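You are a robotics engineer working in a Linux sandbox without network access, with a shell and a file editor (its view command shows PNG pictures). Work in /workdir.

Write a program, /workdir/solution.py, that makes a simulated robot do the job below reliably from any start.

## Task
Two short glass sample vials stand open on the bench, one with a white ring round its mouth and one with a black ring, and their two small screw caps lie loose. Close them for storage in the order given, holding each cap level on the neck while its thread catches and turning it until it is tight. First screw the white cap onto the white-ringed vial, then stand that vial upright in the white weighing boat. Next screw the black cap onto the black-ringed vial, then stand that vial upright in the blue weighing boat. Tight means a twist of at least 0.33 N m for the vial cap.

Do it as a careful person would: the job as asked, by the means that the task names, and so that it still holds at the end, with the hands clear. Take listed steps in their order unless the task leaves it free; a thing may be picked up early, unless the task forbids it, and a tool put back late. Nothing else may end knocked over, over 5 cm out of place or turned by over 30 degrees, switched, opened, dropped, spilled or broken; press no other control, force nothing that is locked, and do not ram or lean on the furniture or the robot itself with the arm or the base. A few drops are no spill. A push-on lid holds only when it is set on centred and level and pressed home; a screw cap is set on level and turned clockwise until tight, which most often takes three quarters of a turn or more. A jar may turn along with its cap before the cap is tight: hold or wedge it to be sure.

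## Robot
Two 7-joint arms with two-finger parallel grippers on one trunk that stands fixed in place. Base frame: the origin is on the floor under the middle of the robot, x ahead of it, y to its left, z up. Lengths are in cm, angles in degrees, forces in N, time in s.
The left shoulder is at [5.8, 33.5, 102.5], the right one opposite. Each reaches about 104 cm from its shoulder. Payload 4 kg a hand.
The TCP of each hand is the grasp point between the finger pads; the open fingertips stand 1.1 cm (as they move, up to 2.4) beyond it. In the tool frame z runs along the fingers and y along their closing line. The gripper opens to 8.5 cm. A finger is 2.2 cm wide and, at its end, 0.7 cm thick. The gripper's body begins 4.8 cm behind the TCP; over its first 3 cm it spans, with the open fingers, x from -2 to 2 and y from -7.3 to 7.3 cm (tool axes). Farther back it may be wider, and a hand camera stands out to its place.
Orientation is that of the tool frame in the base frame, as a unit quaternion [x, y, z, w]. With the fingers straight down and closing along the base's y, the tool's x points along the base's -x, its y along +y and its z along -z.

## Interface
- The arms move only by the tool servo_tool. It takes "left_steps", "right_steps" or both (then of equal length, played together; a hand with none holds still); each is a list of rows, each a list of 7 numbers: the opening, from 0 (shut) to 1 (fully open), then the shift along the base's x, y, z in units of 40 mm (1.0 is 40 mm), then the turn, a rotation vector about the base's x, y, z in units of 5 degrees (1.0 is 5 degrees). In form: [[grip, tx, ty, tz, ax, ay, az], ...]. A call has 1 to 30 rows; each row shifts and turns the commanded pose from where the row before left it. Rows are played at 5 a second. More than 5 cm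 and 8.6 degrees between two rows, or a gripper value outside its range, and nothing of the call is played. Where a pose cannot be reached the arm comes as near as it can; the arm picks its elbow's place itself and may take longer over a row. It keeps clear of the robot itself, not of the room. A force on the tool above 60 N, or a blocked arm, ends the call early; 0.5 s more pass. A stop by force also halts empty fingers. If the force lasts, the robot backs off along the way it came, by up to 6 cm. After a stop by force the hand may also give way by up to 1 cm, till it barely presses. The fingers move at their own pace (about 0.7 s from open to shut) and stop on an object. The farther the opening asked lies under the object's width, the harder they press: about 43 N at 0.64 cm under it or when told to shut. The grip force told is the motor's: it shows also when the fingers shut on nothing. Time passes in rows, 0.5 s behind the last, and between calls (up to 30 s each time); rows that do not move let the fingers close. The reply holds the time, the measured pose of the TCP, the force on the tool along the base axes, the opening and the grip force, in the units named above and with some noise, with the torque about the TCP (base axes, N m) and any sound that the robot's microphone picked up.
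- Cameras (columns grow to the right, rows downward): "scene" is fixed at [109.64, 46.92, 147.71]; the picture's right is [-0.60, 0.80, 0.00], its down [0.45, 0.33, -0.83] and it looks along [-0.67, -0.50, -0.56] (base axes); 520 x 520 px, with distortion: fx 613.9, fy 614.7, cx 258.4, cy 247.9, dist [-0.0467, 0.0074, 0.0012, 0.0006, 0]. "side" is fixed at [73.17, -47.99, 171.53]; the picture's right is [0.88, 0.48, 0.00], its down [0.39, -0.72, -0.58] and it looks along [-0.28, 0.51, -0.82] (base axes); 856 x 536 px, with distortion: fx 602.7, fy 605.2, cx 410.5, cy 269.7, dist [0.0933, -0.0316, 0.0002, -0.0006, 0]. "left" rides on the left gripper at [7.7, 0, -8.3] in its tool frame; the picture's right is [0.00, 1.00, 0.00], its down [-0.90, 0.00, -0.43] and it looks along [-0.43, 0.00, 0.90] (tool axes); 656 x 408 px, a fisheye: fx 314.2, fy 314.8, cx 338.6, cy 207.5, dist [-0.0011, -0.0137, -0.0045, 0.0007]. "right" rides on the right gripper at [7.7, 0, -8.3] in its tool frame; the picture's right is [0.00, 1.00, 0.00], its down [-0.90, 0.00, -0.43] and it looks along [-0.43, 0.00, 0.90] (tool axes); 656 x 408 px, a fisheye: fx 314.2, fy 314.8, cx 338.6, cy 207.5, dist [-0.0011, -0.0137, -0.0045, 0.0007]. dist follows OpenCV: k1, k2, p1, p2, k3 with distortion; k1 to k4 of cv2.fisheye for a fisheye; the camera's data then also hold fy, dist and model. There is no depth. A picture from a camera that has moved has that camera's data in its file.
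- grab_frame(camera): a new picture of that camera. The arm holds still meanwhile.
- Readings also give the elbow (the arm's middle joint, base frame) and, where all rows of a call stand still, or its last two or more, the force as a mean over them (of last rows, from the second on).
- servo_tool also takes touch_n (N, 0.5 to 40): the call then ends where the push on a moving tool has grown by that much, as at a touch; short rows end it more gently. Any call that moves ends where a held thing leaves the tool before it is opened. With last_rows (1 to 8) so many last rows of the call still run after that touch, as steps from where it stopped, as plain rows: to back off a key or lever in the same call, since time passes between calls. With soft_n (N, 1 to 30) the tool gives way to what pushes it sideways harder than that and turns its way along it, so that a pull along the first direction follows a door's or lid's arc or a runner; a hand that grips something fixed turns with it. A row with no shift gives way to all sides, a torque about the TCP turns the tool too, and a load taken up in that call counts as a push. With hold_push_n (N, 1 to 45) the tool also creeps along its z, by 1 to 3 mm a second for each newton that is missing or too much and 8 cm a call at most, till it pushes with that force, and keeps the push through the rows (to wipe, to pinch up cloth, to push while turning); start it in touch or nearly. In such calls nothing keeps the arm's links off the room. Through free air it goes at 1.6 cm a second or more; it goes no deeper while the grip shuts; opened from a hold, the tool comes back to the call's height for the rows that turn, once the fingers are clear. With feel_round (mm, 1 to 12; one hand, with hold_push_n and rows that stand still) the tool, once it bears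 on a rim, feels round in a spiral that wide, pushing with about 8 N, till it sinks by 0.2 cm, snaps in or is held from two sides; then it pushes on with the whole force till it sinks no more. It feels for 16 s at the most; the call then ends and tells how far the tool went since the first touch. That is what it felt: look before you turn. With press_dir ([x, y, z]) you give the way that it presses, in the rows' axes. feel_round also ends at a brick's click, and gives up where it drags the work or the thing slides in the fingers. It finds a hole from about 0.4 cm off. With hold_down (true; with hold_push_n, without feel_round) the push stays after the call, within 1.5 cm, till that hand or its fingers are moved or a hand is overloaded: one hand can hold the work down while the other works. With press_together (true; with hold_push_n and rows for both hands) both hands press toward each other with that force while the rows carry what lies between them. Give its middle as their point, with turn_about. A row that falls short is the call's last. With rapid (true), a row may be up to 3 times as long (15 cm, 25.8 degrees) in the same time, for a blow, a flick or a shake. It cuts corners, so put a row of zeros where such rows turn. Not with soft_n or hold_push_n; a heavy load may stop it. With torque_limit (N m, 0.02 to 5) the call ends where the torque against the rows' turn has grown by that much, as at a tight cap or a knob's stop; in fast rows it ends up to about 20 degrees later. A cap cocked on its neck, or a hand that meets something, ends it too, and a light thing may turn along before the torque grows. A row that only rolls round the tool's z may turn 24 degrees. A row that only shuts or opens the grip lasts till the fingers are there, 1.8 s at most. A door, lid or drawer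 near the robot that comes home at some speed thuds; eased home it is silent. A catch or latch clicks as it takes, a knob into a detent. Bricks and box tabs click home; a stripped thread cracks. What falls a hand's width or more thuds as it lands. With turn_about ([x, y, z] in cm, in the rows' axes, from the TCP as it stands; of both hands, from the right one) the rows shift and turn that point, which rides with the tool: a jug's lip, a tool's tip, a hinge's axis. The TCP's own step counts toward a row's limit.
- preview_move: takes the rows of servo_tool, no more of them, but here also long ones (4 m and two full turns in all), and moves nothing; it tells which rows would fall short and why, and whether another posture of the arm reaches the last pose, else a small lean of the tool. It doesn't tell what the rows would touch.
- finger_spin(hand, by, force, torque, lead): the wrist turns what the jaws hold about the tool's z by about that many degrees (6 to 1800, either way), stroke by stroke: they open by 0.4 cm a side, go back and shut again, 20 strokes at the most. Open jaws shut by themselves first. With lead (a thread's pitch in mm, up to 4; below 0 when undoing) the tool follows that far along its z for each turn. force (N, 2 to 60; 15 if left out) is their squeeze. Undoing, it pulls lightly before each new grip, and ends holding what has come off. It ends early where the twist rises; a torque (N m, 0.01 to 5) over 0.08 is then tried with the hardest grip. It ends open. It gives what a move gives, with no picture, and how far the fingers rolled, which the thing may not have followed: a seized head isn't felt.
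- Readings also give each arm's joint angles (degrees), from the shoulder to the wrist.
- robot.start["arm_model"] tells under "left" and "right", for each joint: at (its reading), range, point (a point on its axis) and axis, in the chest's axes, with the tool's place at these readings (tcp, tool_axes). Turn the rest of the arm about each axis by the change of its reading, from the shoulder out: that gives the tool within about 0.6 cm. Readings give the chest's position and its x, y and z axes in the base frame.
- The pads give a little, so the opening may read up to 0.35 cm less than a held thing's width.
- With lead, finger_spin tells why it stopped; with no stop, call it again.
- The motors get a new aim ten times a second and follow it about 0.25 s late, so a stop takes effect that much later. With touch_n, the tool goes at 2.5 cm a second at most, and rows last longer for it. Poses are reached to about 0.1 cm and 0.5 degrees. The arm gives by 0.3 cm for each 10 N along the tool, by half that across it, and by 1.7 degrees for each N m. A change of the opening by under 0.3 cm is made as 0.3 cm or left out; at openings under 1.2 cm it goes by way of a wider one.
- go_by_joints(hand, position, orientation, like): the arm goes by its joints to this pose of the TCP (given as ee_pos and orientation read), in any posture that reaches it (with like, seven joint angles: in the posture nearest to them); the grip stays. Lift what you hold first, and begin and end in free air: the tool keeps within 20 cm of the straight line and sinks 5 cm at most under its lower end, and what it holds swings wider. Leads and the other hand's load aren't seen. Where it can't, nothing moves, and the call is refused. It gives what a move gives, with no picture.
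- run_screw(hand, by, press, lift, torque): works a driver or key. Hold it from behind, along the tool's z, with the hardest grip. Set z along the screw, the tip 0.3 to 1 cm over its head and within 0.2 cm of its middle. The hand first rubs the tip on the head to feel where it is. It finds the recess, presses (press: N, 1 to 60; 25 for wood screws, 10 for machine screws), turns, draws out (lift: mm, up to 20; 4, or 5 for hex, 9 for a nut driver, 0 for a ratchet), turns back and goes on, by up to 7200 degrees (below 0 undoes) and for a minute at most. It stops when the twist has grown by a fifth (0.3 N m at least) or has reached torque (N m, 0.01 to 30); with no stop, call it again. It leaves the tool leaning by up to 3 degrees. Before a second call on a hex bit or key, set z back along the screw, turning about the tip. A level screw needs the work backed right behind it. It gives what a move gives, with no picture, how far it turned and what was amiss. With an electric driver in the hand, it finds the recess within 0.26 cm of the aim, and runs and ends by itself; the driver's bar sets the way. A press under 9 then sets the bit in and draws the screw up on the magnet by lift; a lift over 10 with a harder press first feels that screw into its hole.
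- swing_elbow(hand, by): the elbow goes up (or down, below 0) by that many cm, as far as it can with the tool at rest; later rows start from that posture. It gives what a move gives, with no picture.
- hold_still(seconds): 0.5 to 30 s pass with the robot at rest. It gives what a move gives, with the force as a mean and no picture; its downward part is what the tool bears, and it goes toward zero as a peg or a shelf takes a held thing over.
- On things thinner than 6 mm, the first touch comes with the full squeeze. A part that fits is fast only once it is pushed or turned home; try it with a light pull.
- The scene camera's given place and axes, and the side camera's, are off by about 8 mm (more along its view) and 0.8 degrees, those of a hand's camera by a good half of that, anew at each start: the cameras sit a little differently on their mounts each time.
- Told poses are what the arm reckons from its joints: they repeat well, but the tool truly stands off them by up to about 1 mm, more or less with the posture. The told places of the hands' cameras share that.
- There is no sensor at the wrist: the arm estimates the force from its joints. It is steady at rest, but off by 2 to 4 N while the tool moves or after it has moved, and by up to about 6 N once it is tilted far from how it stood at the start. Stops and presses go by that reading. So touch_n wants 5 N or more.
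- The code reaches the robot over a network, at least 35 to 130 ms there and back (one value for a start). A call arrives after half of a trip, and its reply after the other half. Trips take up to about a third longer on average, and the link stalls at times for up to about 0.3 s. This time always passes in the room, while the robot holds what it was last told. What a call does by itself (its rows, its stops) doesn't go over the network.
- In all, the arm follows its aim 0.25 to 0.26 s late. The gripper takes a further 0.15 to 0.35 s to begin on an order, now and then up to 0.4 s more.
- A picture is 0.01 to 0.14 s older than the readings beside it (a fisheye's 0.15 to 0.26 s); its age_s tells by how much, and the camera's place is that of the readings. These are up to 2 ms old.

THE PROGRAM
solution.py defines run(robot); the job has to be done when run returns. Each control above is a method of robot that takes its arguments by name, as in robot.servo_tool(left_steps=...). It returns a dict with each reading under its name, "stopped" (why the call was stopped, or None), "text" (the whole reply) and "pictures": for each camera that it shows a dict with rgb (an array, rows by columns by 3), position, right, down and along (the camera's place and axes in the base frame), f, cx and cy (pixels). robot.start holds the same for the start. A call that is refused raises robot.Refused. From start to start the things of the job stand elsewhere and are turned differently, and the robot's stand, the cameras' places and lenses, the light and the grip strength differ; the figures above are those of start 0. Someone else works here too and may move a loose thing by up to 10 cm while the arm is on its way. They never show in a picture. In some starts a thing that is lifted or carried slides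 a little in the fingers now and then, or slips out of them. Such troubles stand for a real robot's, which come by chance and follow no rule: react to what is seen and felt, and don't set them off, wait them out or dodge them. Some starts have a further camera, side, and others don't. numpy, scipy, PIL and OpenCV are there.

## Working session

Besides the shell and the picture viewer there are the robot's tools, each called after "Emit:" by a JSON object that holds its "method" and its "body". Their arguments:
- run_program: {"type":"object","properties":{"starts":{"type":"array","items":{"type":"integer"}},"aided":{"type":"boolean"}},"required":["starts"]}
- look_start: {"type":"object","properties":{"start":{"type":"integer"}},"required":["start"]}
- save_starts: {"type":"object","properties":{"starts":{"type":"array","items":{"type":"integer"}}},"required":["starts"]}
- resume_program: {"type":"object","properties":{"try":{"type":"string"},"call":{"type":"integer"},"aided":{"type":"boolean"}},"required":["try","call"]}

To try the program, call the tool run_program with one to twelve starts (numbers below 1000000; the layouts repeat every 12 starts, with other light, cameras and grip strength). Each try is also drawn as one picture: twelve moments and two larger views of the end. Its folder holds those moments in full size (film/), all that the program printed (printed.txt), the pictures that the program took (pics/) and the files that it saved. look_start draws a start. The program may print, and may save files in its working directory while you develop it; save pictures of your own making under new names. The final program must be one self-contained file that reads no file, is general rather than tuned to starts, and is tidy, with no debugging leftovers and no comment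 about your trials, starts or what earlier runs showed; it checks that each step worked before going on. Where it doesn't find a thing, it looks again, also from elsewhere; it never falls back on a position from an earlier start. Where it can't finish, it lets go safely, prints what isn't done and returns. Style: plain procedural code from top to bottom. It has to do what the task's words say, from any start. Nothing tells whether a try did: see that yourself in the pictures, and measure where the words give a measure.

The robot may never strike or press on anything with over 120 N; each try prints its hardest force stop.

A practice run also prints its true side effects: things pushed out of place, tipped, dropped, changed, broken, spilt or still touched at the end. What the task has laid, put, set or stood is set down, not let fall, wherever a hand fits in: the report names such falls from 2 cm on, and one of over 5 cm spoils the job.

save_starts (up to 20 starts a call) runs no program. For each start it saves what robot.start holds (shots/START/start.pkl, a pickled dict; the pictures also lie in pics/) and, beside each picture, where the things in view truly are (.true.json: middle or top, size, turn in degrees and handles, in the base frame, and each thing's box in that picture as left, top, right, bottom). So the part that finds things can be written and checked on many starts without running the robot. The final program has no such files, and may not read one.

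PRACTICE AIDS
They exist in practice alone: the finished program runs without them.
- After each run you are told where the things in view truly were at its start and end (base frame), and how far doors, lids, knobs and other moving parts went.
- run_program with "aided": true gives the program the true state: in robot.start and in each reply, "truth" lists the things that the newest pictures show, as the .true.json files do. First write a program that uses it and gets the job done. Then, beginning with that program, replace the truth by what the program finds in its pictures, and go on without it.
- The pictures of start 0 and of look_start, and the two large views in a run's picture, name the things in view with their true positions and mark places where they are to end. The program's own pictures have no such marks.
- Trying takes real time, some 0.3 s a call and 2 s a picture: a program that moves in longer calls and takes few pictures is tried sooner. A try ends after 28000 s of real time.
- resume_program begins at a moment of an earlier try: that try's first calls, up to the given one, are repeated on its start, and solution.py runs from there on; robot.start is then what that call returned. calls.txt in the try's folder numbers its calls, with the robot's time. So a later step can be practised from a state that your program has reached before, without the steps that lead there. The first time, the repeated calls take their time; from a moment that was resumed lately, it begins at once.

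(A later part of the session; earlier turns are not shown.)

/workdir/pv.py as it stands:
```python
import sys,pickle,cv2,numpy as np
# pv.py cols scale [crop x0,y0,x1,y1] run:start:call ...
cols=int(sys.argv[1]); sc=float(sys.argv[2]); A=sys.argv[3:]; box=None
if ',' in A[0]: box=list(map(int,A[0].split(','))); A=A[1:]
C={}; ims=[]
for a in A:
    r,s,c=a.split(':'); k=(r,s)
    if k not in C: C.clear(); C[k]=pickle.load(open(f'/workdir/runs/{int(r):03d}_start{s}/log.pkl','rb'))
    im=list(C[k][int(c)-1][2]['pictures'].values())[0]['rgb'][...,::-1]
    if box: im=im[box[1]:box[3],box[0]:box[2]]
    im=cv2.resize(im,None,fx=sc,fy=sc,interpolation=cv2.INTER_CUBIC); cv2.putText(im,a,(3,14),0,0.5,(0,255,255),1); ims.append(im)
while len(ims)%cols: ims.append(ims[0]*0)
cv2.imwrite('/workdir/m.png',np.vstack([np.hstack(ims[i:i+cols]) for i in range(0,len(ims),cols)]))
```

Emit:
{"method": "run_program", "body": {"starts": [24,25,26,27,28,29,30,31,32,33,34,35], "aided": true}}

```text
start 24: the program ran to its end; ended at 484 s after 302 calls; force stops 0; side effects: none; picture: runs/010_start24/film.png
truly, at the start (base frame, cm): vial middle [63.5, 26.4, 89.0], turned -28.0 degrees; weighing boat middle [76.6, 10.6, 87.0], turned -144.0 degrees; vial middle [56.7, -28.8, 89.0], turned -7.0 degrees; weighing boat middle [60.3, 2.4, 87.0], turned -30.0 degrees; vial cap middle [67.0, -18.0, 86.6], turned -90.0 degrees
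truly, at the end (base frame, cm): vial middle [76.5, 10.7, 89.4], turned -42.0 degrees; weighing boat middle [76.6, 10.7, 87.0], turned -144.0 degrees; vial middle [60.4, 2.4, 89.4], turned 19.0 degrees; weighing boat middle [60.3, 2.4, 87.0], turned -30.0 degrees; vial cap middle [85.0, 50.0, 95.3], turned -90.0 degrees; tall vial middle [85.0, 50.0, 90.8], turned -90.0 degrees; stirring rod middle [83.0, -30.0, 86.3], turned -88.0 degrees; teaspoon middle [84.0, 28.0, 86.7], turned -86.0 degrees; vial cap middle [60.4, 2.4, 92.1], turned -8.0 degrees; vial cap middle [76.5, 10.7, 92.1], turned 76.0 degrees
truly, parts that move: balance tare button slides from 0 (shut) to 2 (open) mm: -0 at the start, -0 to -0 on the way, -0 at the end; pellet press power button slides from 0 (shut) to 2 (open) mm: -0 at the start, -0 to -0 on the way, -0 at the end; pellet press release button slides from 0 (shut) to 2 (open) mm: -0 at the start, -0 to -0 on the way, -0 at the end; pellet press start button slides from 0 (shut) to 2 (open) mm: -0 at the start, -0 to -0 on the way, -0 at the end; pellet press guard door turns from 0 (shut) to 115 (open) degrees: 0 at the start, 0 to 0 on the way, 0 at the end; mixer cup slides from 0 (shut) to 3 (open) mm: -0 at the start, -0 to -0 on the way, -0 at the end; balance right door slides from 0 (shut) to 150 (open) mm: 0 at the start, 0 to 0 on the way, 0 at the end; pellet press ram slides from 0 (shut) to 10 (open) mm: -0 at the start, -0 to -0 on the way, -0 at the end
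484 Both vials are closed tight and stand in their boats.

start 25: the program ran to its end; ended at 655 s after 399 calls; force stops 0; side effects: none; picture: runs/010_start25/film.png
truly, at the start (base frame, cm): vial middle [64.8, 25.2, 89.0], turned -164.0 degrees; weighing boat middle [85.1, 6.7, 87.0], turned 97.0 degrees; vial middle [73.0, 18.7, 89.0], turned 123.0 degrees; weighing boat middle [86.8, 19.4, 87.0], turned 163.0 degrees; vial cap middle [77.0, -13.0, 86.6], turned -90.0 degrees
truly, at the end (base frame, cm): vial middle [85.2, 6.6, 89.4], turned 168.0 degrees; weighing boat middle [85.1, 6.7, 87.0], turned 97.0 degrees; vial middle [87.1, 19.5, 89.4], turned 113.0 degrees; weighing boat middle [86.8, 19.4, 87.0], turned 163.0 degrees
truly, parts that move: pellet press power button slides from 0 (shut) to 2 (open) mm: -0 at the start, -0 to -0 on the way, -0 at the end; mixer cup slides from 0 (shut) to 3 (open) mm: -0 at the start, -0 to -0 on the way, -0 at the end; balance tare button slides from 0 (shut) to 2 (open) mm: -0 at the start, -0 to -0 on the way, -0 at the end; pellet press release button slides from 0 (shut) to 2 (open) mm: -0 at the start, -0 to -0 on the way, -0 at the end; balance right door slides from 0 (shut) to 150 (open) mm: 0 at the start, 0 to 0 on the way, 0 at the end; pellet press start button slides from 0 (shut) to 2 (open) mm: -0 at the start, -0 to -0 on the way, -0 at the end; balance sliding lid slides from 0 (shut) to 150 (open) mm: 0 at the start, 0 to 0 on the way, 0 at the end
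655 Both vials are closed tight and stand in their boats.

start 26: the program ran to its end; ended at 676 s after 411 calls; force stops 0; side effects: none; picture: runs/010_start26/film.png
truly, at the start (base frame, cm): vial middle [79.4, 0.1, 89.0], turned 163.0 degrees; weighing boat middle [79.3, -9.0, 87.0], turned -33.0 degrees; vial middle [68.5, 2.0, 89.0], turned 127.0 degrees; weighing boat middle [77.9, -25.6, 87.0], turned 142.0 degrees; vial cap middle [72.0, -18.0, 86.6], turned -90.0 degrees
truly, at the end (base frame, cm): vial middle [79.4, -9.1, 89.4], turned 152.0 degrees; weighing boat middle [79.3, -9.0, 87.0], turned -33.0 degrees; vial middle [82.0, -19.6, 89.4], turned 107.0 degrees; weighing boat middle [81.5, -19.6, 87.0], turned 142.0 degrees; vial cap middle [82.0, -19.6, 92.1], turned -30.0 degrees; vial cap middle [90.0, 50.0, 95.3], turned -90.0 degrees
truly, parts that move: balance tare button slides from 0 (shut) to 2 (open) mm: -0 at the start, -0 to -0 on the way, -0 at the end; pellet press power button slides from 0 (shut) to 2 (open) mm: -0 at the start, -0 to -0 on the way, -0 at the end; pellet press release button slides from 0 (shut) to 2 (open) mm: -0 at the start, -0 to -0 on the way, -0 at the end; pellet press start button slides from 0 (shut) to 2 (open) mm: -0 at the start, -0 to -0 on the way, -0 at the end; pellet press guard door turns from 0 (shut) to 115 (open) degrees: 0 at the start, 0 to 0 on the way, 0 at the end; mixer cup slides from 0 (shut) to 3 (open) mm: -0 at the start, -0 to -0 on the way, -0 at the end; balance right door slides from 0 (shut) to 150 (open) mm: 0 at the start, 0 to 0 on the way, 0 at the end
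676 Both vials are closed tight and stand in their boats.

start 27: the program ran to its end; ended at 461 s after 270 calls; force stops 0; side effects: vial in1 tipped; picture: runs/010_start27/film.png
truly, at the start (base frame, cm): vial middle [73.5, -0.5, 89.0], turned 101.0 degrees; weighing boat middle [83.7, -4.4, 87.0], turned 165.0 degrees; vial middle [63.3, -21.7, 89.0], turned -59.0 degrees; weighing boat middle [76.0, -14.6, 87.0], turned -176.0 degrees; vial cap middle [72.0, -23.0, 86.6], turned -90.0 degrees
truly, at the end (base frame, cm): vial middle [83.0, -3.1, 88.4], turned 94.0 degrees; weighing boat middle [82.6, -4.0, 87.0], turned 161.0 degrees; vial middle [63.3, -21.7, 89.0], turned -59.0 degrees; weighing boat middle [76.0, -14.6, 87.0], turned -176.0 degrees; vial cap middle [72.0, -23.0, 86.6], turned -90.0 degrees; vial cap middle [90.0, 45.0, 95.3], turned -90.0 degrees; tall vial middle [90.0, 45.0, 90.8], turned -90.0 degrees
truly, parts that move: pellet press power button slides from 0 (shut) to 2 (open) mm: -0 at the start, -0 to -0 on the way, -0 at the end; balance tare button slides from 0 (shut) to 2 (open) mm: -0 at the start, -0 to -0 on the way, -0 at the end; pellet press release button slides from 0 (shut) to 2 (open) mm: -0 at the start, -0 to -0 on the way, -0 at the end; mixer cup slides from 0 (shut) to 3 (open) mm: -0 at the start, -0 to -0 on the way, -0 at the end; pellet press start button slides from 0 (shut) to 2 (open) mm: -0 at the start, -0 to -0 on the way, -0 at the end; pellet press guard door turns from 0 (shut) to 115 (open) degrees: 0 at the start, 0 to 0 on the way, 0 at the end; balance right door slides from 0 (shut) to 150 (open) mm: 0 at the start, 0 to 0 on the way, 0 at the end; pellet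 press ram slides from 0 (shut) to 10 (open) mm: -0 at the start, -0 to -0 on the way, -0 at the end
324 Setback: the white boat has been moved.
379 Setback: the white closed cannot be found.
426 Setback: the white closed cannot be found.
457 Setback: the white closed has been moved.
460 Not done: the white-ringed vial does not stand in the white boat.
460 Not done: the black-ringed vial is not closed and does not stand in the blue boat.

start 28: the program ran to its end; ended at 693 s after 399 calls; force stops 0; side effects: none; picture: runs/010_start28/film.png
truly, at the start (base frame, cm): vial middle [83.8, -2.0, 89.0], turned -50.0 degrees; weighing boat middle [62.8, 21.5, 87.0], turned 25.0 degrees; vial middle [61.0, 10.7, 89.0], turned 64.0 degrees; weighing boat middle [74.8, 3.9, 87.0], turned -66.0 degrees
truly, at the end (base frame, cm): vial middle [63.0, 21.6, 89.4], turned -27.0 degrees; weighing boat middle [62.8, 21.5, 87.0], turned 25.0 degrees; vial middle [75.1, 3.9, 89.4], turned 50.0 degrees; weighing boat middle [74.8, 3.9, 87.0], turned -66.0 degrees; vial cap middle [63.0, 21.6, 92.1], turned -74.0 degrees; vial cap middle [90.0, 50.0, 95.3], turned -90.0 degrees
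truly, parts that move: balance tare button slides from 0 (shut) to 2 (open) mm: -0 at the start, -0 to -0 on the way, -0 at the end; pellet press power button slides from 0 (shut) to 2 (open) mm: -0 at the start, -0 to -0 on the way, -0 at the end; pellet press release button slides from 0 (shut) to 2 (open) mm: -0 at the start, -0 to -0 on the way, -0 at the end; pellet press start button slides from 0 (shut) to 2 (open) mm: -0 at the start, -0 to -0 on the way, -0 at the end; pellet press guard door turns from 0 (shut) to 115 (open) degrees: 0 at the start, 0 to 0 on the way, 0 at the end; mixer cup slides from 0 (shut) to 3 (open) mm: -0 at the start, -0 to -0 on the way, -0 at the end
692 Both vials are closed tight and stand in their boats.

start 29: the program ran to its end; ended at 560 s after 341 calls; force stops 0; side effects: none; picture: runs/010_start29/film.png
truly, at the start (base frame, cm): vial middle [63.9, 8.0, 89.0], turned 126.0 degrees; weighing boat middle [57.0, 9.7, 87.0], turned -94.0 degrees; vial middle [56.0, -2.4, 89.0], turned 121.0 degrees; weighing boat middle [69.0, -6.0, 87.0], turned 116.0 degrees; vial cap middle [67.0, -18.0, 86.6], turned -90.0 degrees
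truly, at the end (base frame, cm): vial middle [57.2, 8.7, 89.4], turned 98.0 degrees; weighing boat middle [57.1, 8.7, 87.0], turned -91.0 degrees; vial middle [69.1, -6.1, 89.4], turned 89.0 degrees; weighing boat middle [69.0, -6.0, 87.0], turned 116.0 degrees; vial cap middle [57.2, 8.7, 92.1], turned 111.0 degrees; vial cap middle [85.0, 50.0, 95.3], turned -90.0 degrees; tall vial middle [85.0, 50.0, 90.8], turned -90.0 degrees; stirring rod middle [83.0, -30.0, 86.3], turned -88.0 degrees; vial cap middle [69.1, -6.1, 92.1], turned -21.0 degrees; teaspoon middle [84.0, 28.0, 86.7], turned -86.0 degrees
truly, parts that move: balance tare button slides from 0 (shut) to 2 (open) mm: -0 at the start, -0 to -0 on the way, -0 at the end; pellet press power button slides from 0 (shut) to 2 (open) mm: -0 at the start, -0 to -0 on the way, -0 at the end; pellet press release button slides from 0 (shut) to 2 (open) mm: -0 at the start, -0 to -0 on the way, -0 at the end; pellet press start button slides from 0 (shut) to 2 (open) mm: -0 at the start, -0 to -0 on the way, -0 at the end; pellet press guard door turns from 0 (shut) to 115 (open) degrees: 0 at the start, 0 to 0 on the way, 0 at the end; mixer cup slides from 0 (shut) to 3 (open) mm: -0 at the start, -0 to -0 on the way, -0 at the end; balance right door slides from 0 (shut) to 150 (open) mm: 0 at the start, 0 to 0 on the way, 0 at the end
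560 Both vials are closed tight and stand in their boats.

start 30: the program ran to its end; ended at 696 s after 429 calls; force stops 0; side effects: none; picture: runs/010_start30/film.png
truly, at the start (base frame, cm): vial middle [76.8, 9.5, 89.0], turned -50.0 degrees; weighing boat middle [74.0, -1.6, 87.0], turned 129.0 degrees; vial middle [59.7, -14.9, 89.0], turned -53.0 degrees; weighing boat middle [62.4, -6.7, 87.0], turned -115.0 degrees; vial cap middle [72.0, -23.0, 86.6], turned -90.0 degrees
truly, at the end (base frame, cm): vial middle [74.0, -1.8, 89.4], turned -82.0 degrees; weighing boat middle [74.0, -1.6, 87.0], turned 129.0 degrees; vial middle [62.4, -6.7, 89.4], turned -47.0 degrees; weighing boat middle [62.5, -6.7, 87.0], turned -115.0 degrees; vial cap middle [62.4, -6.7, 92.1], turned -6.0 degrees; vial cap middle [90.0, 45.0, 95.3], turned -90.0 degrees; tall vial middle [90.0, 45.0, 90.8], turned -90.0 degrees
truly, parts that move: pellet press power button slides from 0 (shut) to 2 (open) mm: -0 at the start, -0 to -0 on the way, -0 at the end; balance tare button slides from 0 (shut) to 2 (open) mm: -0 at the start, -0 to -0 on the way, -0 at the end; pellet press release button slides from 0 (shut) to 2 (open) mm: -0 at the start, -0 to -0 on the way, -0 at the end; mixer cup slides from 0 (shut) to 3 (open) mm: -0 at the start, -0 to -0 on the way, -0 at the end; pellet press start button slides from 0 (shut) to 2 (open) mm: -0 at the start, -0 to -0 on the way, -0 at the end; pellet press guard door turns from 0 (shut) to 115 (open) degrees: 0 at the start, 0 to 0 on the way, 0 at the end; balance right door slides from 0 (shut) to 150 (open) mm: 0 at the start, 0 to 0 on the way, 0 at the end; pellet press ram slides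 from 0 (shut) to 10 (open) mm: -0 at the start, -0 to -0 on the way, -0 at the end
696 Both vials are closed tight and stand in their boats.

start 31: the program ran to its end; ended at 629 s after 391 calls; force stops 0; side effects: none; picture: runs/010_start31/film.png
truly, at the start (base frame, cm): vial middle [80.5, 17.1, 89.0], turned 14.0 degrees; weighing boat middle [77.7, -3.0, 87.0], turned -137.0 degrees; vial middle [65.1, -7.3, 89.0], turned 165.0 degrees; weighing boat middle [79.7, -17.2, 87.0], turned -130.0 degrees; vial cap middle [72.0, -23.0, 86.6], turned -90.0 degrees; vial cap middle [72.0, 13.0, 86.6], turned -90.0 degrees
truly, at the end (base frame, cm): vial middle [77.9, -3.0, 89.4], turned -21.0 degrees; weighing boat middle [77.7, -3.0, 87.0], turned -136.0 degrees; vial middle [79.9, -17.2, 89.4], turned 147.0 degrees; weighing boat middle [79.7, -17.3, 87.0], turned -130.0 degrees; vial cap middle [90.0, 45.0, 95.3], turned -90.0 degrees; vial cap middle [79.9, -17.2, 92.1], turned -31.0 degrees; tall vial middle [90.0, 45.0, 90.8], turned -90.0 degrees
truly, parts that move: pellet press power button slides from 0 (shut) to 2 (open) mm: -0 at the start, -0 to -0 on the way, -0 at the end; balance tare button slides from 0 (shut) to 2 (open) mm: -0 at the start, -0 to -0 on the way, -0 at the end; pellet press release button slides from 0 (shut) to 2 (open) mm: -0 at the start, -0 to -0 on the way, -0 at the end; mixer cup slides from 0 (shut) to 3 (open) mm: -0 at the start, -0 to -0 on the way, -0 at the end; pellet press start button slides from 0 (shut) to 2 (open) mm: -0 at the start, -0 to -0 on the way, -0 at the end; pellet press guard door turns from 0 (shut) to 115 (open) degrees: 0 at the start, 0 to 0 on the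 way, 0 at the end; balance right door slides from 0 (shut) to 150 (open) mm: 0 at the start, 0 to 0 on the way, 0 at the end; balance sliding lid slides from 0 (shut) to 150 (open) mm: 0 at the start, 0 to 0 on the way, 0 at the end
629 Both vials are closed tight and stand in their boats.

start 32: the program ran to its end; ended at 482 s after 306 calls; force stops 0; side effects: none; picture: runs/010_start32/film.png
truly, at the start (base frame, cm): vial middle [69.5, 22.2, 89.0], turned 3.0 degrees; weighing boat middle [63.7, 6.8, 87.0], turned 128.0 degrees; vial middle [67.9, -28.4, 89.0], turned 150.0 degrees; weighing boat middle [67.9, -8.2, 87.0], turned 74.0 degrees
truly, at the end (base frame, cm): vial middle [63.9, 6.7, 89.4], turned -10.0 degrees; weighing boat middle [63.7, 6.8, 87.0], turned 128.0 degrees; vial middle [68.2, -8.2, 89.4], turned 157.0 degrees; weighing boat middle [67.9, -8.2, 87.0], turned 74.0 degrees; vial cap middle [85.0, 50.0, 95.3], turned -90.0 degrees; tall vial middle [85.0, 50.0, 90.8], turned -90.0 degrees; vial cap middle [63.9, 6.7, 92.1], turned -4.0 degrees; vial cap middle [68.2, -8.2, 92.1], turned -21.0 degrees; stirring rod middle [83.0, -30.0, 86.3], turned -88.0 degrees; teaspoon middle [84.0, 28.0, 86.7], turned -86.0 degrees
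truly, parts that move: balance tare button slides from 0 (shut) to 2 (open) mm: -0 at the start, -0 to -0 on the way, -0 at the end; pellet press power button slides from 0 (shut) to 2 (open) mm: -0 at the start, -0 to -0 on the way, -0 at the end; pellet press release button slides from 0 (shut) to 2 (open) mm: -0 at the start, -0 to -0 on the way, -0 at the end; pellet press start button slides from 0 (shut) to 2 (open) mm: -0 at the start, -0 to -0 on the way, -0 at the end; pellet press guard door turns from 0 (shut) to 115 (open) degrees: 0 at the start, 0 to 0 on the way, 0 at the end; mixer cup slides from 0 (shut) to 3 (open) mm: -0 at the start, -0 to -0 on the way, -0 at the end; balance right door slides from 0 (shut) to 150 (open) mm: 0 at the start, 0 to 0 on the way, 0 at the end; pellet press ram slides from 0 (shut) to 10 (open) mm: -0 at the start, -0 to -0 on the way, -0 at the end
482 Both vials are closed tight and stand in their boats.

start 33: the program ran to its end; ended at 897 s after 544 calls; force stops 0; side effects: none; picture: runs/010_start33/film.png
truly, at the start (base frame, cm): vial middle [74.1, 2.1, 89.0], turned -60.0 degrees; weighing boat middle [84.6, 5.8, 87.0], turned 153.0 degrees; vial middle [79.3, -15.4, 89.0], turned -122.0 degrees; weighing boat middle [62.9, -5.1, 87.0], turned -179.0 degrees
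truly, at the end (base frame, cm): vial middle [89.2, 3.8, 89.4], turned -78.0 degrees; weighing boat middle [89.2, 3.8, 87.0], turned 150.0 degrees; vial middle [63.1, -4.9, 89.4], turned -133.0 degrees; weighing boat middle [62.9, -5.1, 87.0], turned -179.0 degrees; vial cap middle [63.1, -4.9, 92.1], turned -21.0 degrees; vial cap middle [90.0, 55.0, 95.3], turned -90.0 degrees
truly, parts that move: pellet press power button slides from 0 (shut) to 2 (open) mm: -0 at the start, -0 to -0 on the way, -0 at the end; balance tare button slides from 0 (shut) to 2 (open) mm: -0 at the start, -0 to -0 on the way, -0 at the end; pellet press release button slides from 0 (shut) to 2 (open) mm: -0 at the start, -0 to -0 on the way, -0 at the end; pellet press start button slides from 0 (shut) to 2 (open) mm: -0 at the start, -0 to -0 on the way, -0 at the end; mixer cup slides from 0 (shut) to 3 (open) mm: -0 at the start, -0 to -0 on the way, -0 at the end; pellet press guard door turns from 0 (shut) to 115 (open) degrees: 0 at the start, 0 to 0 on the way, 0 at the end; balance left door slides from 0 (shut) to 150 (open) mm: 0 at the start, 0 to 0 on the way, 0 at the end; balance right door slides from 0 (shut) to 150 (open) mm: 0 at the start, 0 to 0 on the way, 0 at the end
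298 Setback: the white boat has been moved.
347 Setback: the white boat has been moved.
422 Setback: the white boat is not where it was seen.
897 Both vials are closed tight and stand in their boats.

start 34: the program ran to its end; ended at 464 s after 290 calls; force stops 0; side effects: none; picture: runs/010_start34/film.png
truly, at the start (base frame, cm): vial middle [55.7, 28.0, 89.0], turned 134.0 degrees; weighing boat middle [70.6, 7.6, 87.0], turned 96.0 degrees; vial middle [65.9, -23.8, 89.0], turned -84.0 degrees; weighing boat middle [73.5, -1.8, 87.0], turned -179.0 degrees; vial cap middle [67.0, -18.0, 86.6], turned -90.0 degrees; vial cap middle [67.0, 18.0, 86.6], turned -90.0 degrees
truly, at the end (base frame, cm): vial middle [70.7, 7.4, 89.4], turned 113.0 degrees; weighing boat middle [70.6, 7.6, 87.0], turned 96.0 degrees; vial middle [73.7, -1.7, 89.4], turned -72.0 degrees; weighing boat middle [73.5, -1.8, 87.0], turned -179.0 degrees; vial cap middle [85.0, 50.0, 95.3], turned -90.0 degrees; tall vial middle [85.0, 50.0, 90.8], turned -90.0 degrees; stirring rod middle [83.0, -30.0, 86.3], turned -88.0 degrees; vial cap middle [70.7, 7.4, 92.1], turned 71.0 degrees; teaspoon middle [84.0, 28.0, 86.7], turned -86.0 degrees
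truly, parts that move: balance tare button slides from 0 (shut) to 2 (open) mm: -0 at the start, -0 to -0 on the way, -0 at the end; pellet press power button slides from 0 (shut) to 2 (open) mm: -0 at the start, -0 to -0 on the way, -0 at the end; pellet press release button slides from 0 (shut) to 2 (open) mm: -0 at the start, -0 to -0 on the way, -0 at the end; pellet press start button slides from 0 (shut) to 2 (open) mm: -0 at the start, -0 to -0 on the way, -0 at the end; pellet press guard door turns from 0 (shut) to 115 (open) degrees: 0 at the start, 0 to 0 on the way, 0 at the end; mixer cup slides from 0 (shut) to 3 (open) mm: -0 at the start, -0 to -0 on the way, -0 at the end; balance right door slides from 0 (shut) to 150 (open) mm: 0 at the start, 0 to 0 on the way, 0 at the end; pellet press ram slides from 0 (shut) to 10 (open) mm: -0 at the start, -0 to -0 on the way, -0 at the end
464 Both vials are closed tight and stand in their boats.

start 35: the program ran to its end; ended at 660 s after 399 calls; force stops 0; side effects: none; picture: runs/010_start35/film.png
truly, at the start (base frame, cm): vial middle [65.5, 37.3, 89.0], turned -88.0 degrees; weighing boat middle [76.4, 6.4, 87.0], turned -163.0 degrees; vial middle [63.5, -18.0, 89.0], turned 100.0 degrees; weighing boat middle [80.7, 16.4, 87.0], turned 96.0 degrees; vial cap middle [72.0, -13.0, 86.6], turned -90.0 degrees
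truly, at the end (base frame, cm): vial middle [75.9, 6.4, 89.4], turned -112.0 degrees; weighing boat middle [76.4, 6.4, 87.0], turned -162.0 degrees; vial middle [81.0, 16.1, 89.4], turned 123.0 degrees; weighing boat middle [80.7, 16.3, 87.0], turned 96.0 degrees; vial cap middle [81.0, 16.1, 92.1], turned -5.0 degrees; vial cap middle [90.0, 55.0, 95.3], turned -90.0 degrees
truly, parts that move: balance tare button slides from 0 (shut) to 2 (open) mm: -0 at the start, -0 to -0 on the way, -0 at the end; pellet press power button slides from 0 (shut) to 2 (open) mm: -0 at the start, -0 to -0 on the way, -0 at the end; pellet press release button slides from 0 (shut) to 2 (open) mm: -0 at the start, -0 to -0 on the way, -0 at the end; pellet press start button slides from 0 (shut) to 2 (open) mm: -0 at the start, -0 to -0 on the way, -0 at the end; mixer cup slides from 0 (shut) to 3 (open) mm: -0 at the start, -0 to -0 on the way, -0 at the end; pellet press guard door turns from 0 (shut) to 115 (open) degrees: 0 at the start, 0 to 0 on the way, 0 at the end; pellet press ram slides from 0 (shut) to 10 (open) mm: -0 at the start, -0 to -0 on the way, -0 at the end
58 Setback: the bench was not felt beside the cap.
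99 Setback: the bench was not felt beside the cap.
660 Both vials are closed tight and stand in their boats.
```

```bash
cd /workdir && python3 tr.py 10 27 300 345 | cut -c1-230; echo; python3 tr.py 10 33 280 480 s | grep -v "locate(\(bl\|white c\)" | cut -c1-200
```

```text
 302.0 #182 go_by l [49.98,41.99,109.87] R(0,20) w8.53 F[0.3,-1.7,1.2] T0.25 oT0.16
 304.9 #183 go_by r [50.03,-41.97,109.89] R(0,20) w8.53 F[1.3,-2.6,-1.1] T0.14 oT0.15
 304.9 locate(white boat) = ([83.38, -4.38],0.442)
 304.9 locate(blue boat) = ([75.82, -14.46],0.533)
 304.9 locate(white closed) = ([64.84, 5.91],0.505)
 304.9 locate(black vial) = ([63.19, -21.6],0.422)
 304.9 locate(black cap) = ([71.86, -22.89],0.465)
 304.9 > carry(white closed,[83.38, -4.38],white boat)
 304.9 best_carry(white closed,[83.38, -4.38]) = (3.152,(right,30,33.476,20.298))
 304.9 > grasp(right,white closed,33.476,30)
 312.5 #184 go_by r [60.99,3.36,102.79] R(33,30) w8.53 F[1.4,-4.5,0.0] T0.23 oT0.08
 313.9 #185 servo r [61.01,3.43,97.52] R(33,30) w4.84 F[1.7,-3.4,0.1] T0.34 oT0.08
 313.9 #186 pic right boat[76.0,-14.6,87.0] boat[83.7,-4.4,87.0] cap[65.0,5.9,91.7] cap[72.0,-23.0,86.6] vial[63.3,-21.7,89.0] vial[65.0,5.9,89.0]
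 313.9 locate(white closed,[64.84, 5.91],11.000) = ([64.87, 5.97],0.624)
 315.1 #187 servo r [62.75,4.56,94.09] R(33,30) w4.84 F[0.2,-1.4,-0.1] T0.17 oT0.06
 315.1 locate(white closed,[64.87, 5.97],11.000) = ([64.87, 5.91],0.713)
 316.0 #189 servo r [63.1,4.76,93.28] R(33,30) w4.84 F[-0.8,-2.5,-0.8] T0.12 oT0.08
 318.0 #190 servo{'touch_n': 6} r [64.42,5.59,90.71] R(33,30) w4.84 F[-0.3,-2.5,-0.1] T0.15 oT0.06
 319.8 #191 servo r [64.41,5.59,90.71] R(33,30) w2.68 F[-0.5,-2.7,-0.3] T0.14 oT0.06
 324.0 #192 servo r [82.86,-4.58,93.86] R(20,30) w2.68 F[1.1,-2.3,-0.4] T0.17 oT0.06
 324.0 #193 pic right vial[83.5,-4.4,92.2]
 324.0 locate(white boat,[83.38, -4.38],11.000) = ([88.66, -10.14],0.335)
 324.0 PRINT Setback: the white boat has been moved.
 324.0 > clear_hands()
 325.7 #194 servo r [80.31,-4.19,91.67] R(20,30) w2.68 F[2.9,-3.7,2.5] T0.31 oT0.04
 325.7 > set_down(right,[80.8, -4.0],R(20,30))
 326.6 #195 servo r [80.29,-4.19,91.67] R(20,30) w2.68 F[2.7,-3.6,2.8] T0.3 oT0.06
 327.6 #196 servo{'touch_n': 6} r [80.29,-4.19,91.67] R(20,30) w2.68 F[3.0,-3.4,2.8] T0.29 oT0.03
 329.2 #197 servo{'touch_n': 6} r [80.3,-4.17,91.68] R(20,30) w2.68 F[1.6,-2.9,2.5] T0.23 oT0.02 !! stopped in row 5 (right hand): touch
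 330.8 #198 servo r [80.3,-4.17,91.67] R(20,30) w3.8 F[1.5,-3.6,1.1] T0.27 oT0.03
 333.0 #199 servo r [76.98,-5.39,102.83] R(20,30) w3.8 F[1.2,-3.6,0.0] T0.22 oT0.02
 336.5 #200 go_by r [50.01,-41.99,109.91] R(0,20) w3.8 F[2.9,-0.4,-0.5] T0.02 oT-0.1
 336.5 > survey()
 338.3 #201 go_by l [62.02,39.99,104.86] R(0,30) w8.53 F[0.3,-1.5,0.3] T0.06 oT0.07
 342.5 #202 go_by r [62.0,-7.96,104.81] R(-0,30) w3.8 F[0.3,-4.5,-0.8] T0.41 oT0.04
 344.4 #203 servo l [62.0,40.0,104.88] R(0,30) w8.53 F[-0.1,-0.8,-0.3] T0.06 | r [61.97,-7.95,104.86] R(-0,30) w8.48 F[1.1,-3.9,-0.4] T0.49
 344.4 #204 pic left boat[82.6,-4.0,87.0] cap[85.6,-2.6,89.0]/76 cap[90.0,65.8,92.0] cap[90.0,68.9,92.0] vial[83.0,-3.1,88.4]/76 vial[90.0,65.8,89.3] vial[90.0,68.9,89.3]

 280.5 locate(white boat) = ([84.84, 5.88],0.312)
 280.5 > carry(white closed,[84.84, 5.88],white boat)
 280.5 best_carry(white closed,[84.84, 5.88]) = (3.152,(left,30,-18.907,-18.983))
 280.5 > grasp(left,white closed,-18.907,30)
 288.0 #170 pic left boat[62.9,-5.1,87.0] boat[84.6,5.8,87.0] cap[67.1,11.8,91.7] cap[72.0,-13.0,86.6] vial[67.1,11.8,89.0] vial[79.3,-15.4,89.0]
 297.6 #177 pic left boat[89.2,3.8,87.0] cap[85.0,5.8,93.4]/3 vial[84.8,5.9,90.6]/3
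 297.6 locate(white boat,[84.84, 5.88],11.000) = ([89.16, 3.9],0.460)
 297.6 PRINT Setback: the white boat has been moved.
 297.6 > clear_hands()
 299.5 > set_down(left,[81.0, 8.0],R(-19,30))
 302.8 #181 servo{'touch_n': 6} l [80.51,8.2,92.22] R(-19,30) w2.65 F[-0.8,0.5,1.1] T-0.01 oT0.0 !! stopped in row 4 (left hand): touch
 309.2 > survey()
 317.1 #188 pic left cap[81.1,8.0,91.7] vial[81.1,8.0,89.0]
 328.7 locate(white boat) = ([88.68, 4.32],0.290)
 328.7 > carry(white closed,[88.68, 4.32],white boat)
 328.7 best_carry(white closed,[88.68, 4.32]) = (4.028,(left,35,11.682,-19.131))
 328.7 > grasp(left,white closed,11.682,35)
 346.6 #207 pic left vial[88.8,4.3,92.2]
 346.6 locate(white boat,[88.68, 4.32],11.000) = ([89.1, -0.48],0.300)
 346.6 PRINT Setback: the white boat has been moved.
 346.6 > clear_hands()
 349.2 > set_down(left,[81.0, 4.0],R(-19,35))
 354.3 #211 servo{'touch_n': 6} l [80.44,4.24,90.66] R(-19,35) w2.65 F[0.4,-0.1,2.1] T-0.06 oT0.16 !! stopped in row 10 (left hand): touch
 361.3 > survey()
 369.2 #218 pic left cap[81.1,4.0,91.7] vial[81.1,4.0,89.0]
 380.5 locate(white boat) = ([89.34, 3.96],0.240)
 402.9 locate(white boat) = ([89.46, 3.96],0.289)
 402.9 > carry(white closed,[89.46, 3.96],white boat)
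 402.9 best_carry(white closed,[89.46, 3.96]) = (4.108,(left,40,-51.002,-34.185))
 402.9 > grasp(left,white closed,-51.002,40)
 421.5 #250 pic left vial[89.5,3.8,92.2]
 421.5 locate(white boat,[89.46, 3.96],11.000) = ([89.1, -0.54],0.232)
 421.5 PRINT Setback: the white boat is not where it was seen.
 421.5 > clear_hands()
 423.9 > set_down(left,[81.0, 6.0],R(-34,40))
 428.6 #254 servo{'touch_n': 6} l [80.38,6.39,90.59] R(-34,40) w2.65 F[-1.7,-0.7,1.6] T0.21 oT0.1 !! stopped in row 11 (left hand): touch
 435.1 > survey()
 442.8 #261 pic left cap[81.1,5.9,91.7] vial[81.1,5.9,89.0]
 454.2 locate(white boat) = ([88.74, 4.2],0.270)
 454.2 > carry(white closed,[88.74, 4.2],white boat)
 454.2 best_carry(white closed,[88.74, 4.2]) = (3.528,(left,35,-19.732,-19.192))
 454.2 > grasp(left,white closed,-19.732,35)
 470.7 #280 pic left vial[88.7,4.2,92.2]
 470.7 locate(white boat,[88.74, 4.2],11.000) = ([89.16, 3.84],0.348)
 470.7 > set_down(left,[89.16, 3.84],R(-19,35))
 475.9 #283 servo{'touch_n': 6} l [88.54,4.01,91.0] R(-19,35) w2.73 F[-1.0,-0.2,1.2] T0.02 oT0.07 !! stopped in row 10 (left hand): touch
 477.5 > clear_hands()
```

```bash
cd /workdir && python3 tr.py 10 35 30 62 | grep -v "locate(bl" | cut -c1-200; python3 tr.py 10 35 62 150 s| grep "bench\|touch\|grasp" | cut -c1-200; python3 dev/hist.py 10 | sed 's/cap\[-\?0.[01],-\?0.[01],\(1.9\|2.[01]\)\]\/0 *//g' | cut -c1-400
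```

```text
 30.8 #14 go_by l [50.02,42.03,112.0] R(0,20) w8.53 F[2.4,1.3,-1.9] T-0.08 oT0.25
 33.3 #15 go_by r [49.98,-42.04,112.03] R(0,20) w8.53 F[1.0,-0.1,0.0] T0.26 oT-0.1
 33.3 locate(white boat,(72,0),(26,48)) = ([75.96, 5.82],0.287)
 33.3 bench_height({white boat:[75.96, 5.82],blue boat:[79.86, 15.9]},88.000) = 86.137
 33.3 locate(white boat,(72,0),(26,48)) = ([76.44, 6.6],0.538)
 33.3 bench_height({white boat:[76.44, 6.6],blue boat:[80.94, 16.68]},86.137) = 86.391
 33.3 front_edge(86.391) = 58.200
 33.3 locate(white boat) = ([76.4, 6.6],0.563)
 33.3 locate(white vial) = ([65.6, 37.23],0.392)
 33.3 locate(white cap) = ([72.08, 23.04],0.558)
 33.3 bench_height({white boat:[76.4, 6.6],blue boat:[80.84, 16.5],white vial:[65.6, 37.23],black vial:[63.68, -17.76],white cap:[72.08, 23.04],black cap:[72.05, -12.69]},86.391) = 86.299
 33.3 locate(white boat) = ([76.46, 6.6],0.558)
 33.3 locate(white vial) = ([65.6, 37.26],0.447)
 33.3 locate(white cap) = ([72.08, 23.04],0.579)
 33.3 plan_capping(white) = (left,[65.6, 37.26],49.693)
 33.3 > carry(white cap,[69.2, 24.0])
 33.3 best_carry(white cap,[69.2, 24.0]) = (0.250,(left,5,-8.571,-8.105))
 33.3 > grasp(left,white cap,-8.571,5)
 48.4 #16 go_by l [70.38,23.27,103.25] R(-8,5) w8.53 F[1.9,3.1,-2.1] T0.06 oT0.29
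 50.2 #17 servo l [71.32,23.14,97.04] R(-8,5) w3.8 F[-1.3,1.1,-0.5] T-0.09 oT0.3
 50.2 #18 pic left boat[76.4,6.4,87.0] boat[80.7,16.4,87.0] cap[72.0,-13.0,86.6] cap[72.0,23.0,86.6] vial[63.5,-18.0,89.0] vial[65.5,37.3,89.0]
 50.2 locate(white cap,[72.08, 23.04],11.000) = ([72.14, 22.98],0.709)
 51.5 #19 servo l [71.63,23.04,93.04] R(-8,5) w3.8 F[1.5,0.2,-1.9] T-0.07 oT0.28
 51.5 locate(white cap,[72.14, 22.98],11.000) = ([72.14, 22.98],0.693)
 52.4 #21 servo l [71.81,22.98,92.07] R(-8,5) w3.8 F[1.0,1.0,-1.2] T-0.04 oT0.3
 54.2 #22 servo{'touch_n': 6} l [71.99,23.0,89.96] R(-8,5) w3.8 F[0.3,2.9,-0.8] T-0.21 oT0.28
 57.6 #23 servo{'touch_n': 6} l [72.02,23.01,88.33] R(-8,5) w3.8 F[-0.2,1.8,4.4] T-0.1 oT0.29
 57.6 PRINT Setback: the bench was not felt beside the cap.
 57.6 > clear_hands()
 59.8 #24 servo l [70.53,23.2,103.2] R(-8,5) w3.8 F[0.2,1.5,-0.8] T-0.09 oT0.3
 82.2 > grasp(left,white cap,21.374,5)
 98.7 PRINT Setback: the bench was not felt beside the cap.
 123.8 > grasp(left,white cap,-38.608,5)
 139.4 #69 servo{'touch_n': 6} l [72.06,23.03,88.37] R(-38,5) w3.8 F[0.7,0.9,2.4] T-0.1 oT0.18 !! stopped in row 14 (left hand): touch
 149.0 #77 servo{'touch_n': 6} l [69.18,24.11,88.65] R(-38,5) w2.39 F[0.9,-0.4,0.2] T-0.11 oT0.19 !! stopped in row 9 (left hand): touch
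24 ial[0.7,-0.0,0.9]/0 ial[-0.3,-0.0,1.8]/0 ial[0.8,0.0,0.9]/0 ial[0.0,-0.0,1.9]/0
25 cap[0.1,-0.0,1.9]/1 cap[0.1,-0.0,2.0]/1 cap[0.1,-0.0,1.9]/1 ial[0.7,0.3,0.9]/0 ial[-0.4,-0.1,1.8]/0 cap[0.2,-0.0,2.0]/0 cap[0.2,-0.0,2.0]/0 cap[0.2,-0.0,2.0]/0 ial[0.8,0.3,0.9]/0 cap[0.2,-0.0,2.0]/0 ial[-0.1,-0.1,1.9]/0
26 cap[0.1,0.0,1.8]/0 cap[0.0,0.0,1.8]/0 cap[0.0,0.0,1.8]/0 ial[0.7,0.0,0.8]/0 ial[-0.2,-0.0,1.8]/0 boat@[81.5, -19.7] #246 t419 ial[0.8,-0.1,1.1]/0 ial[0.0,0.0,2.0]/1
27 ial[0.8,0.1,0.9]/0 ial[-0.3,0.1,1.8]/0 boat@[82.6, -4.0] #204 t344
28 ial[0.6,-0.0,0.9]/0 ial[-0.3,-0.0,1.9]/0 ial[0.7,0.0,0.6]/0 ial[0.7,0.0,0.6]/0 ial[0.0,0.0,1.9]/0
29 ial[0.7,-0.0,1.0]/1 boat@[57.3, 9.3] #68 t132 boat@[57.1, 8.8] #154 t262 ial[0.1,-0.0,1.9]/0 cap[0.1,-0.0,1.8]/0 cap[0.1,0.1,1.8]/0 cap[0.1,0.1,1.8]/0 ial[0.7,-0.0,0.9]/0 cap[0.1,-0.0,1.8]/0 ial[0.1,-0.0,1.8]/0
30 cap[0.2,0.0,1.9]/0 cap[0.2,0.0,1.9]/0 cap[0.2,0.0,1.9]/0 ial[0.6,0.1,0.6]/0 cap[0.2,0.0,1.9]/0 ial[-0.1,-0.0,1.8]/0 ial[0.7,-0.0,1.1]/0 ial[-0.0,0.0,1.9]/0
31 ial[0.7,0.1,0.8]/0 ial[-0.3,-0.0,1.9]/0 cap[0.2,0.1,2.0]/0 cap[0.2,0.1,2.0]/0 cap[0.2,0.1,2.0]/0 ial[0.7,-0.0,0.9]/0 cap[0.2,0.1,1.9]/0 ial[-0.0,0.1,2.0]/0
32 cap[0.1,0.0,1.9]/1 cap[0.1,0.0,2.0]/1 cap[0.1,0.0,2.0]/1 ial[0.8,-0.0,0.8]/0 cap[0.1,-0.0,2.0]/1 ial[0.1,-0.0,1.8]/0 cap[0.1,-0.1,1.7]/0 cap[0.1,0.0,1.7]/0 cap[0.1,0.0,1.7]/0 ial[0.7,0.0,0.9]/1 cap[0.1,-0.0,1.8]/0 ial[0.0,-0.0,1.9]/1
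33 ial[0.8,0.0,0.8]/0 boat@[89.2, 3.8] #177 t298 ial[-0.3,-0.0,1.8]/0 ial[-0.3,-0.0,1.8]/0 ial[-0.3,0.0,1.7]/0 ial[0.7,-0.0,1.0]/0 ial[0.2,0.0,1.9]/0
34 cap[0.1,0.0,1.4]/0 cap[0.1,0.0,1.3]/0 cap[0.1,0.0,1.3]/0 ial[0.7,-0.0,0.9]/0 cap[0.1,-0.1,1.3]/0 ial[0.0,-0.0,1.7]/0 ial[0.7,-0.0,1.0]/0 ial[-0.1,0.0,1.8]/0
35 ial[0.7,-0.1,0.8]/0 ial[-0.7,-0.0,1.6]/0 ial[0.7,-0.0,0.8]/0 ial[-0.1,-0.0,2.0]/0
```

```bash
cd /workdir && python3 tr.py 10 33 288 305 | cut -c1-200; python3 tr.py 10 34 33 90 | cut -c1-180 | head -42; python3 pv.py 4 0.73 10:27:193 10:33:177 10:33:207 10:33:250 10:33:280 10:34:27 10:27:171 10:33:188
```

```text
 288.0 #169 servo l [62.58,13.57,97.57] R(-19,30) w4.85 F[0.8,-0.6,-0.2] T0.02 oT0.15
 288.0 #170 pic left boat[62.9,-5.1,87.0] boat[84.6,5.8,87.0] cap[67.1,11.8,91.7] cap[72.0,-13.0,86.6] vial[67.1,11.8,89.0] vial[79.3,-15.4,89.0]
 288.0 locate(white closed,[66.96, 12.12],11.000) = ([66.99, 11.94],0.552)
 289.2 #171 servo l [64.57,12.74,94.17] R(-19,30) w4.85 F[-1.2,0.3,-0.8] T-0.07 oT0.02
 289.2 locate(white closed,[66.99, 11.94],11.000) = ([67.02, 11.85],0.729)
 290.0 #173 servo l [65.04,12.54,93.21] R(-19,30) w4.85 F[-0.8,0.0,0.4] T-0.05 oT0.02
 292.0 #174 servo{'touch_n': 6} l [66.49,12.05,90.72] R(-19,30) w4.85 F[-1.5,0.0,0.6] T0.03 oT0.03
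 293.8 #175 servo l [66.49,12.05,90.65] R(-19,30) w2.67 F[-1.0,0.2,0.4] T-0.06 oT0.04
 297.6 #176 servo l [84.24,6.03,93.85] R(-19,30) w2.65 F[-0.3,0.0,-0.8] T-0.02 oT-0.08
 297.6 #177 pic left boat[89.2,3.8,87.0] cap[85.0,5.8,93.4]/3 vial[84.8,5.9,90.6]/3
 297.6 locate(white boat,[84.84, 5.88],11.000) = ([89.16, 3.9],0.460)
 297.6 PRINT Setback: the white boat has been moved.
 297.6 > clear_hands()
 299.5 #178 servo l [80.62,8.14,92.19] R(-19,31) w2.65 F[1.8,-1.9,5.3] T0.12 oT-0.02
 299.5 > set_down(left,[81.0, 8.0],R(-19,30))
 300.4 #179 servo l [80.61,8.14,92.2] R(-19,31) w2.65 F[1.3,-1.7,5.3] T0.11 oT-0.02
 301.4 #180 servo{'touch_n': 6} l [80.6,8.15,92.2] R(-19,31) w2.65 F[1.1,-1.6,5.4] T0.12 oT-0.03
 302.8 #181 servo{'touch_n': 6} l [80.51,8.2,92.22] R(-19,30) w2.65 F[-0.8,0.5,1.1] T-0.01 oT0.0 !! stopped in row 4 (left hand): touch
 304.3 #182 servo l [80.47,8.2,92.19] R(-19,30) w3.75 F[0.2,-1.0,0.4] T0.07 oT-0.01
 33.1 #15 go_by r [49.92,-41.97,112.03] R(0,20) w8.53 F[0.7,1.3,1.3] T-0.1 oT0.07
 33.1 locate(white boat,(72,0),(26,48)) = ([70.08, 7.86],0.250)
 33.1 locate(blue boat,(72,0),(26,48)) = ([72.9, -2.1],0.315)
 33.1 bench_height({white boat:[70.08, 7.86],blue boat:[72.9, -2.1]},88.000) = 85.824
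 33.1 locate(white boat,(72,0),(26,48)) = ([70.62, 7.8],0.540)
 33.1 locate(blue boat,(72,0),(26,48)) = ([73.74, -1.86],0.574)
 33.1 bench_height({white boat:[70.62, 7.8],blue boat:[73.74, -1.86]},85.824) = 85.922
 33.1 front_edge(85.922) = 53.200
 33.1 locate(white boat) = ([70.62, 7.74],0.553)
 33.1 locate(blue boat) = ([73.74, -1.86],0.566)
 33.1 locate(white vial) = ([55.65, 28.11],0.420)
 33.1 locate(black vial) = ([65.97, -23.67],0.463)
 33.1 locate(white cap) = ([67.05, 18.12],0.656)
 33.1 locate(black cap) = ([67.11, -17.85],0.531)
 33.1 bench_height({white boat:[70.62, 7.74],blue boat:[73.74, -1.86],white vial:[55.65, 28.11],black vial:[65.97, -23.67],white cap:[67.05, 18.12],black cap:[67.11, -17.85]},85.92
 33.1 locate(white boat) = ([70.62, 7.74],0.555)
 33.1 locate(blue boat) = ([73.74, -1.86],0.563)
 33.1 locate(white vial) = ([55.68, 28.11],0.422)
 33.1 locate(black vial) = ([65.97, -23.67],0.460)
 33.1 locate(white cap) = ([67.05, 18.12],0.656)
 33.1 locate(black cap) = ([67.08, -17.85],0.530)
 33.1 plan_capping(white) = (left,[55.68, 28.11],50.890)
 33.1 > grasp(left,white cap,-13.698,0)
 48.2 #16 go_by l [67.05,18.14,102.95] R(-14,0) w8.53 F[-0.2,0.5,1.4] T0.01 oT-0.11
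 49.6 #17 servo l [67.05,18.1,96.57] R(-14,0) w3.84 F[-0.4,-0.8,1.3] T0.16 oT-0.11
 49.6 #18 pic left boat[70.6,7.6,87.0] boat[73.5,-1.8,87.0] cap[67.0,-18.0,86.6] cap[67.0,18.0,86.6] vial[55.7,28.0,89.0] vial[65.9,-23.8,89.0]
 49.6 locate(white cap,[67.05, 18.12],11.000) = ([66.96, 18.06],0.631)
 50.9 #19 servo l [66.94,18.05,92.59] R(-14,0) w3.84 F[-0.8,0.5,0.5] T0.12 oT-0.29
 50.9 locate(white cap,[66.96, 18.06],11.000) = ([66.93, 18.06],0.635)
 51.9 #21 servo l [66.91,18.08,91.6] R(-14,0) w3.84 F[-1.0,-0.6,2.0] T0.22 oT-0.29
 53.7 #22 servo{'touch_n': 6} l [66.92,18.08,89.49] R(-14,0) w3.84 F[0.6,0.1,2.1] T0.23 oT-0.29
 56.7 #23 servo{'touch_n': 6} l [66.9,18.08,88.28] R(-14,0) w3.84 F[-0.1,-1.6,2.8] T0.14 oT-0.29 !! stopped in row 12 (left hand): touch
 57.6 #24 servo l [66.89,18.08,88.54] R(-14,0) w3.84 F[-0.9,-1.6,1.0] T0.01 oT-0.29
 57.6 locate(white cap,[66.93, 18.06],11.000) = ([66.87, 18.06],0.600)
 58.8 #26 servo l [66.89,18.08,88.54] R(-14,0) w3.84 F[-0.9,-1.5,0.8] T0.02 oT-0.3
 60.6 #27 servo l [66.89,18.08,88.53] R(-14,0) w2.39 F[-0.9,-1.5,0.9] T0.01 oT-0.29
 65.3 #28 servo l [55.66,28.15,98.46] R(81,0) w2.39 F[-0.6,-1.3,0.4] T0.02 oT0.06
 65.3 locate(white vial,[55.68, 28.11],11.000) = ([55.65, 27.9],0.466)
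 65.3 > grasp(right,white vial,50.890,70)
 71.1 #30 go_by r [50.18,21.22,102.88] R(51,70) w8.53 F[0.6,1.8,-0.2] T0.08 oT0.17
 72.9 #31 servo r [50.2,21.24,91.38] R(51,70) w4.84 F[0.9,2.5,0.8] T-0.11 oT0.18
 72.9 locate(white vial,[55.65, 27.9],11.000) = ([55.74, 28.11],0.568)Traceback (most recent call last):
  File "/workdir/pv.py", line 9, in <module>
    im=list(C[k][int(c)-1][2]['pictures'].values())[0]['rgb'][...,::-1]
       ~~~~~~~~~~~~~~~~~~~~~~~~~~~~~~~~~~~~~~~~~~~~^^^
IndexError: list index out of range
```

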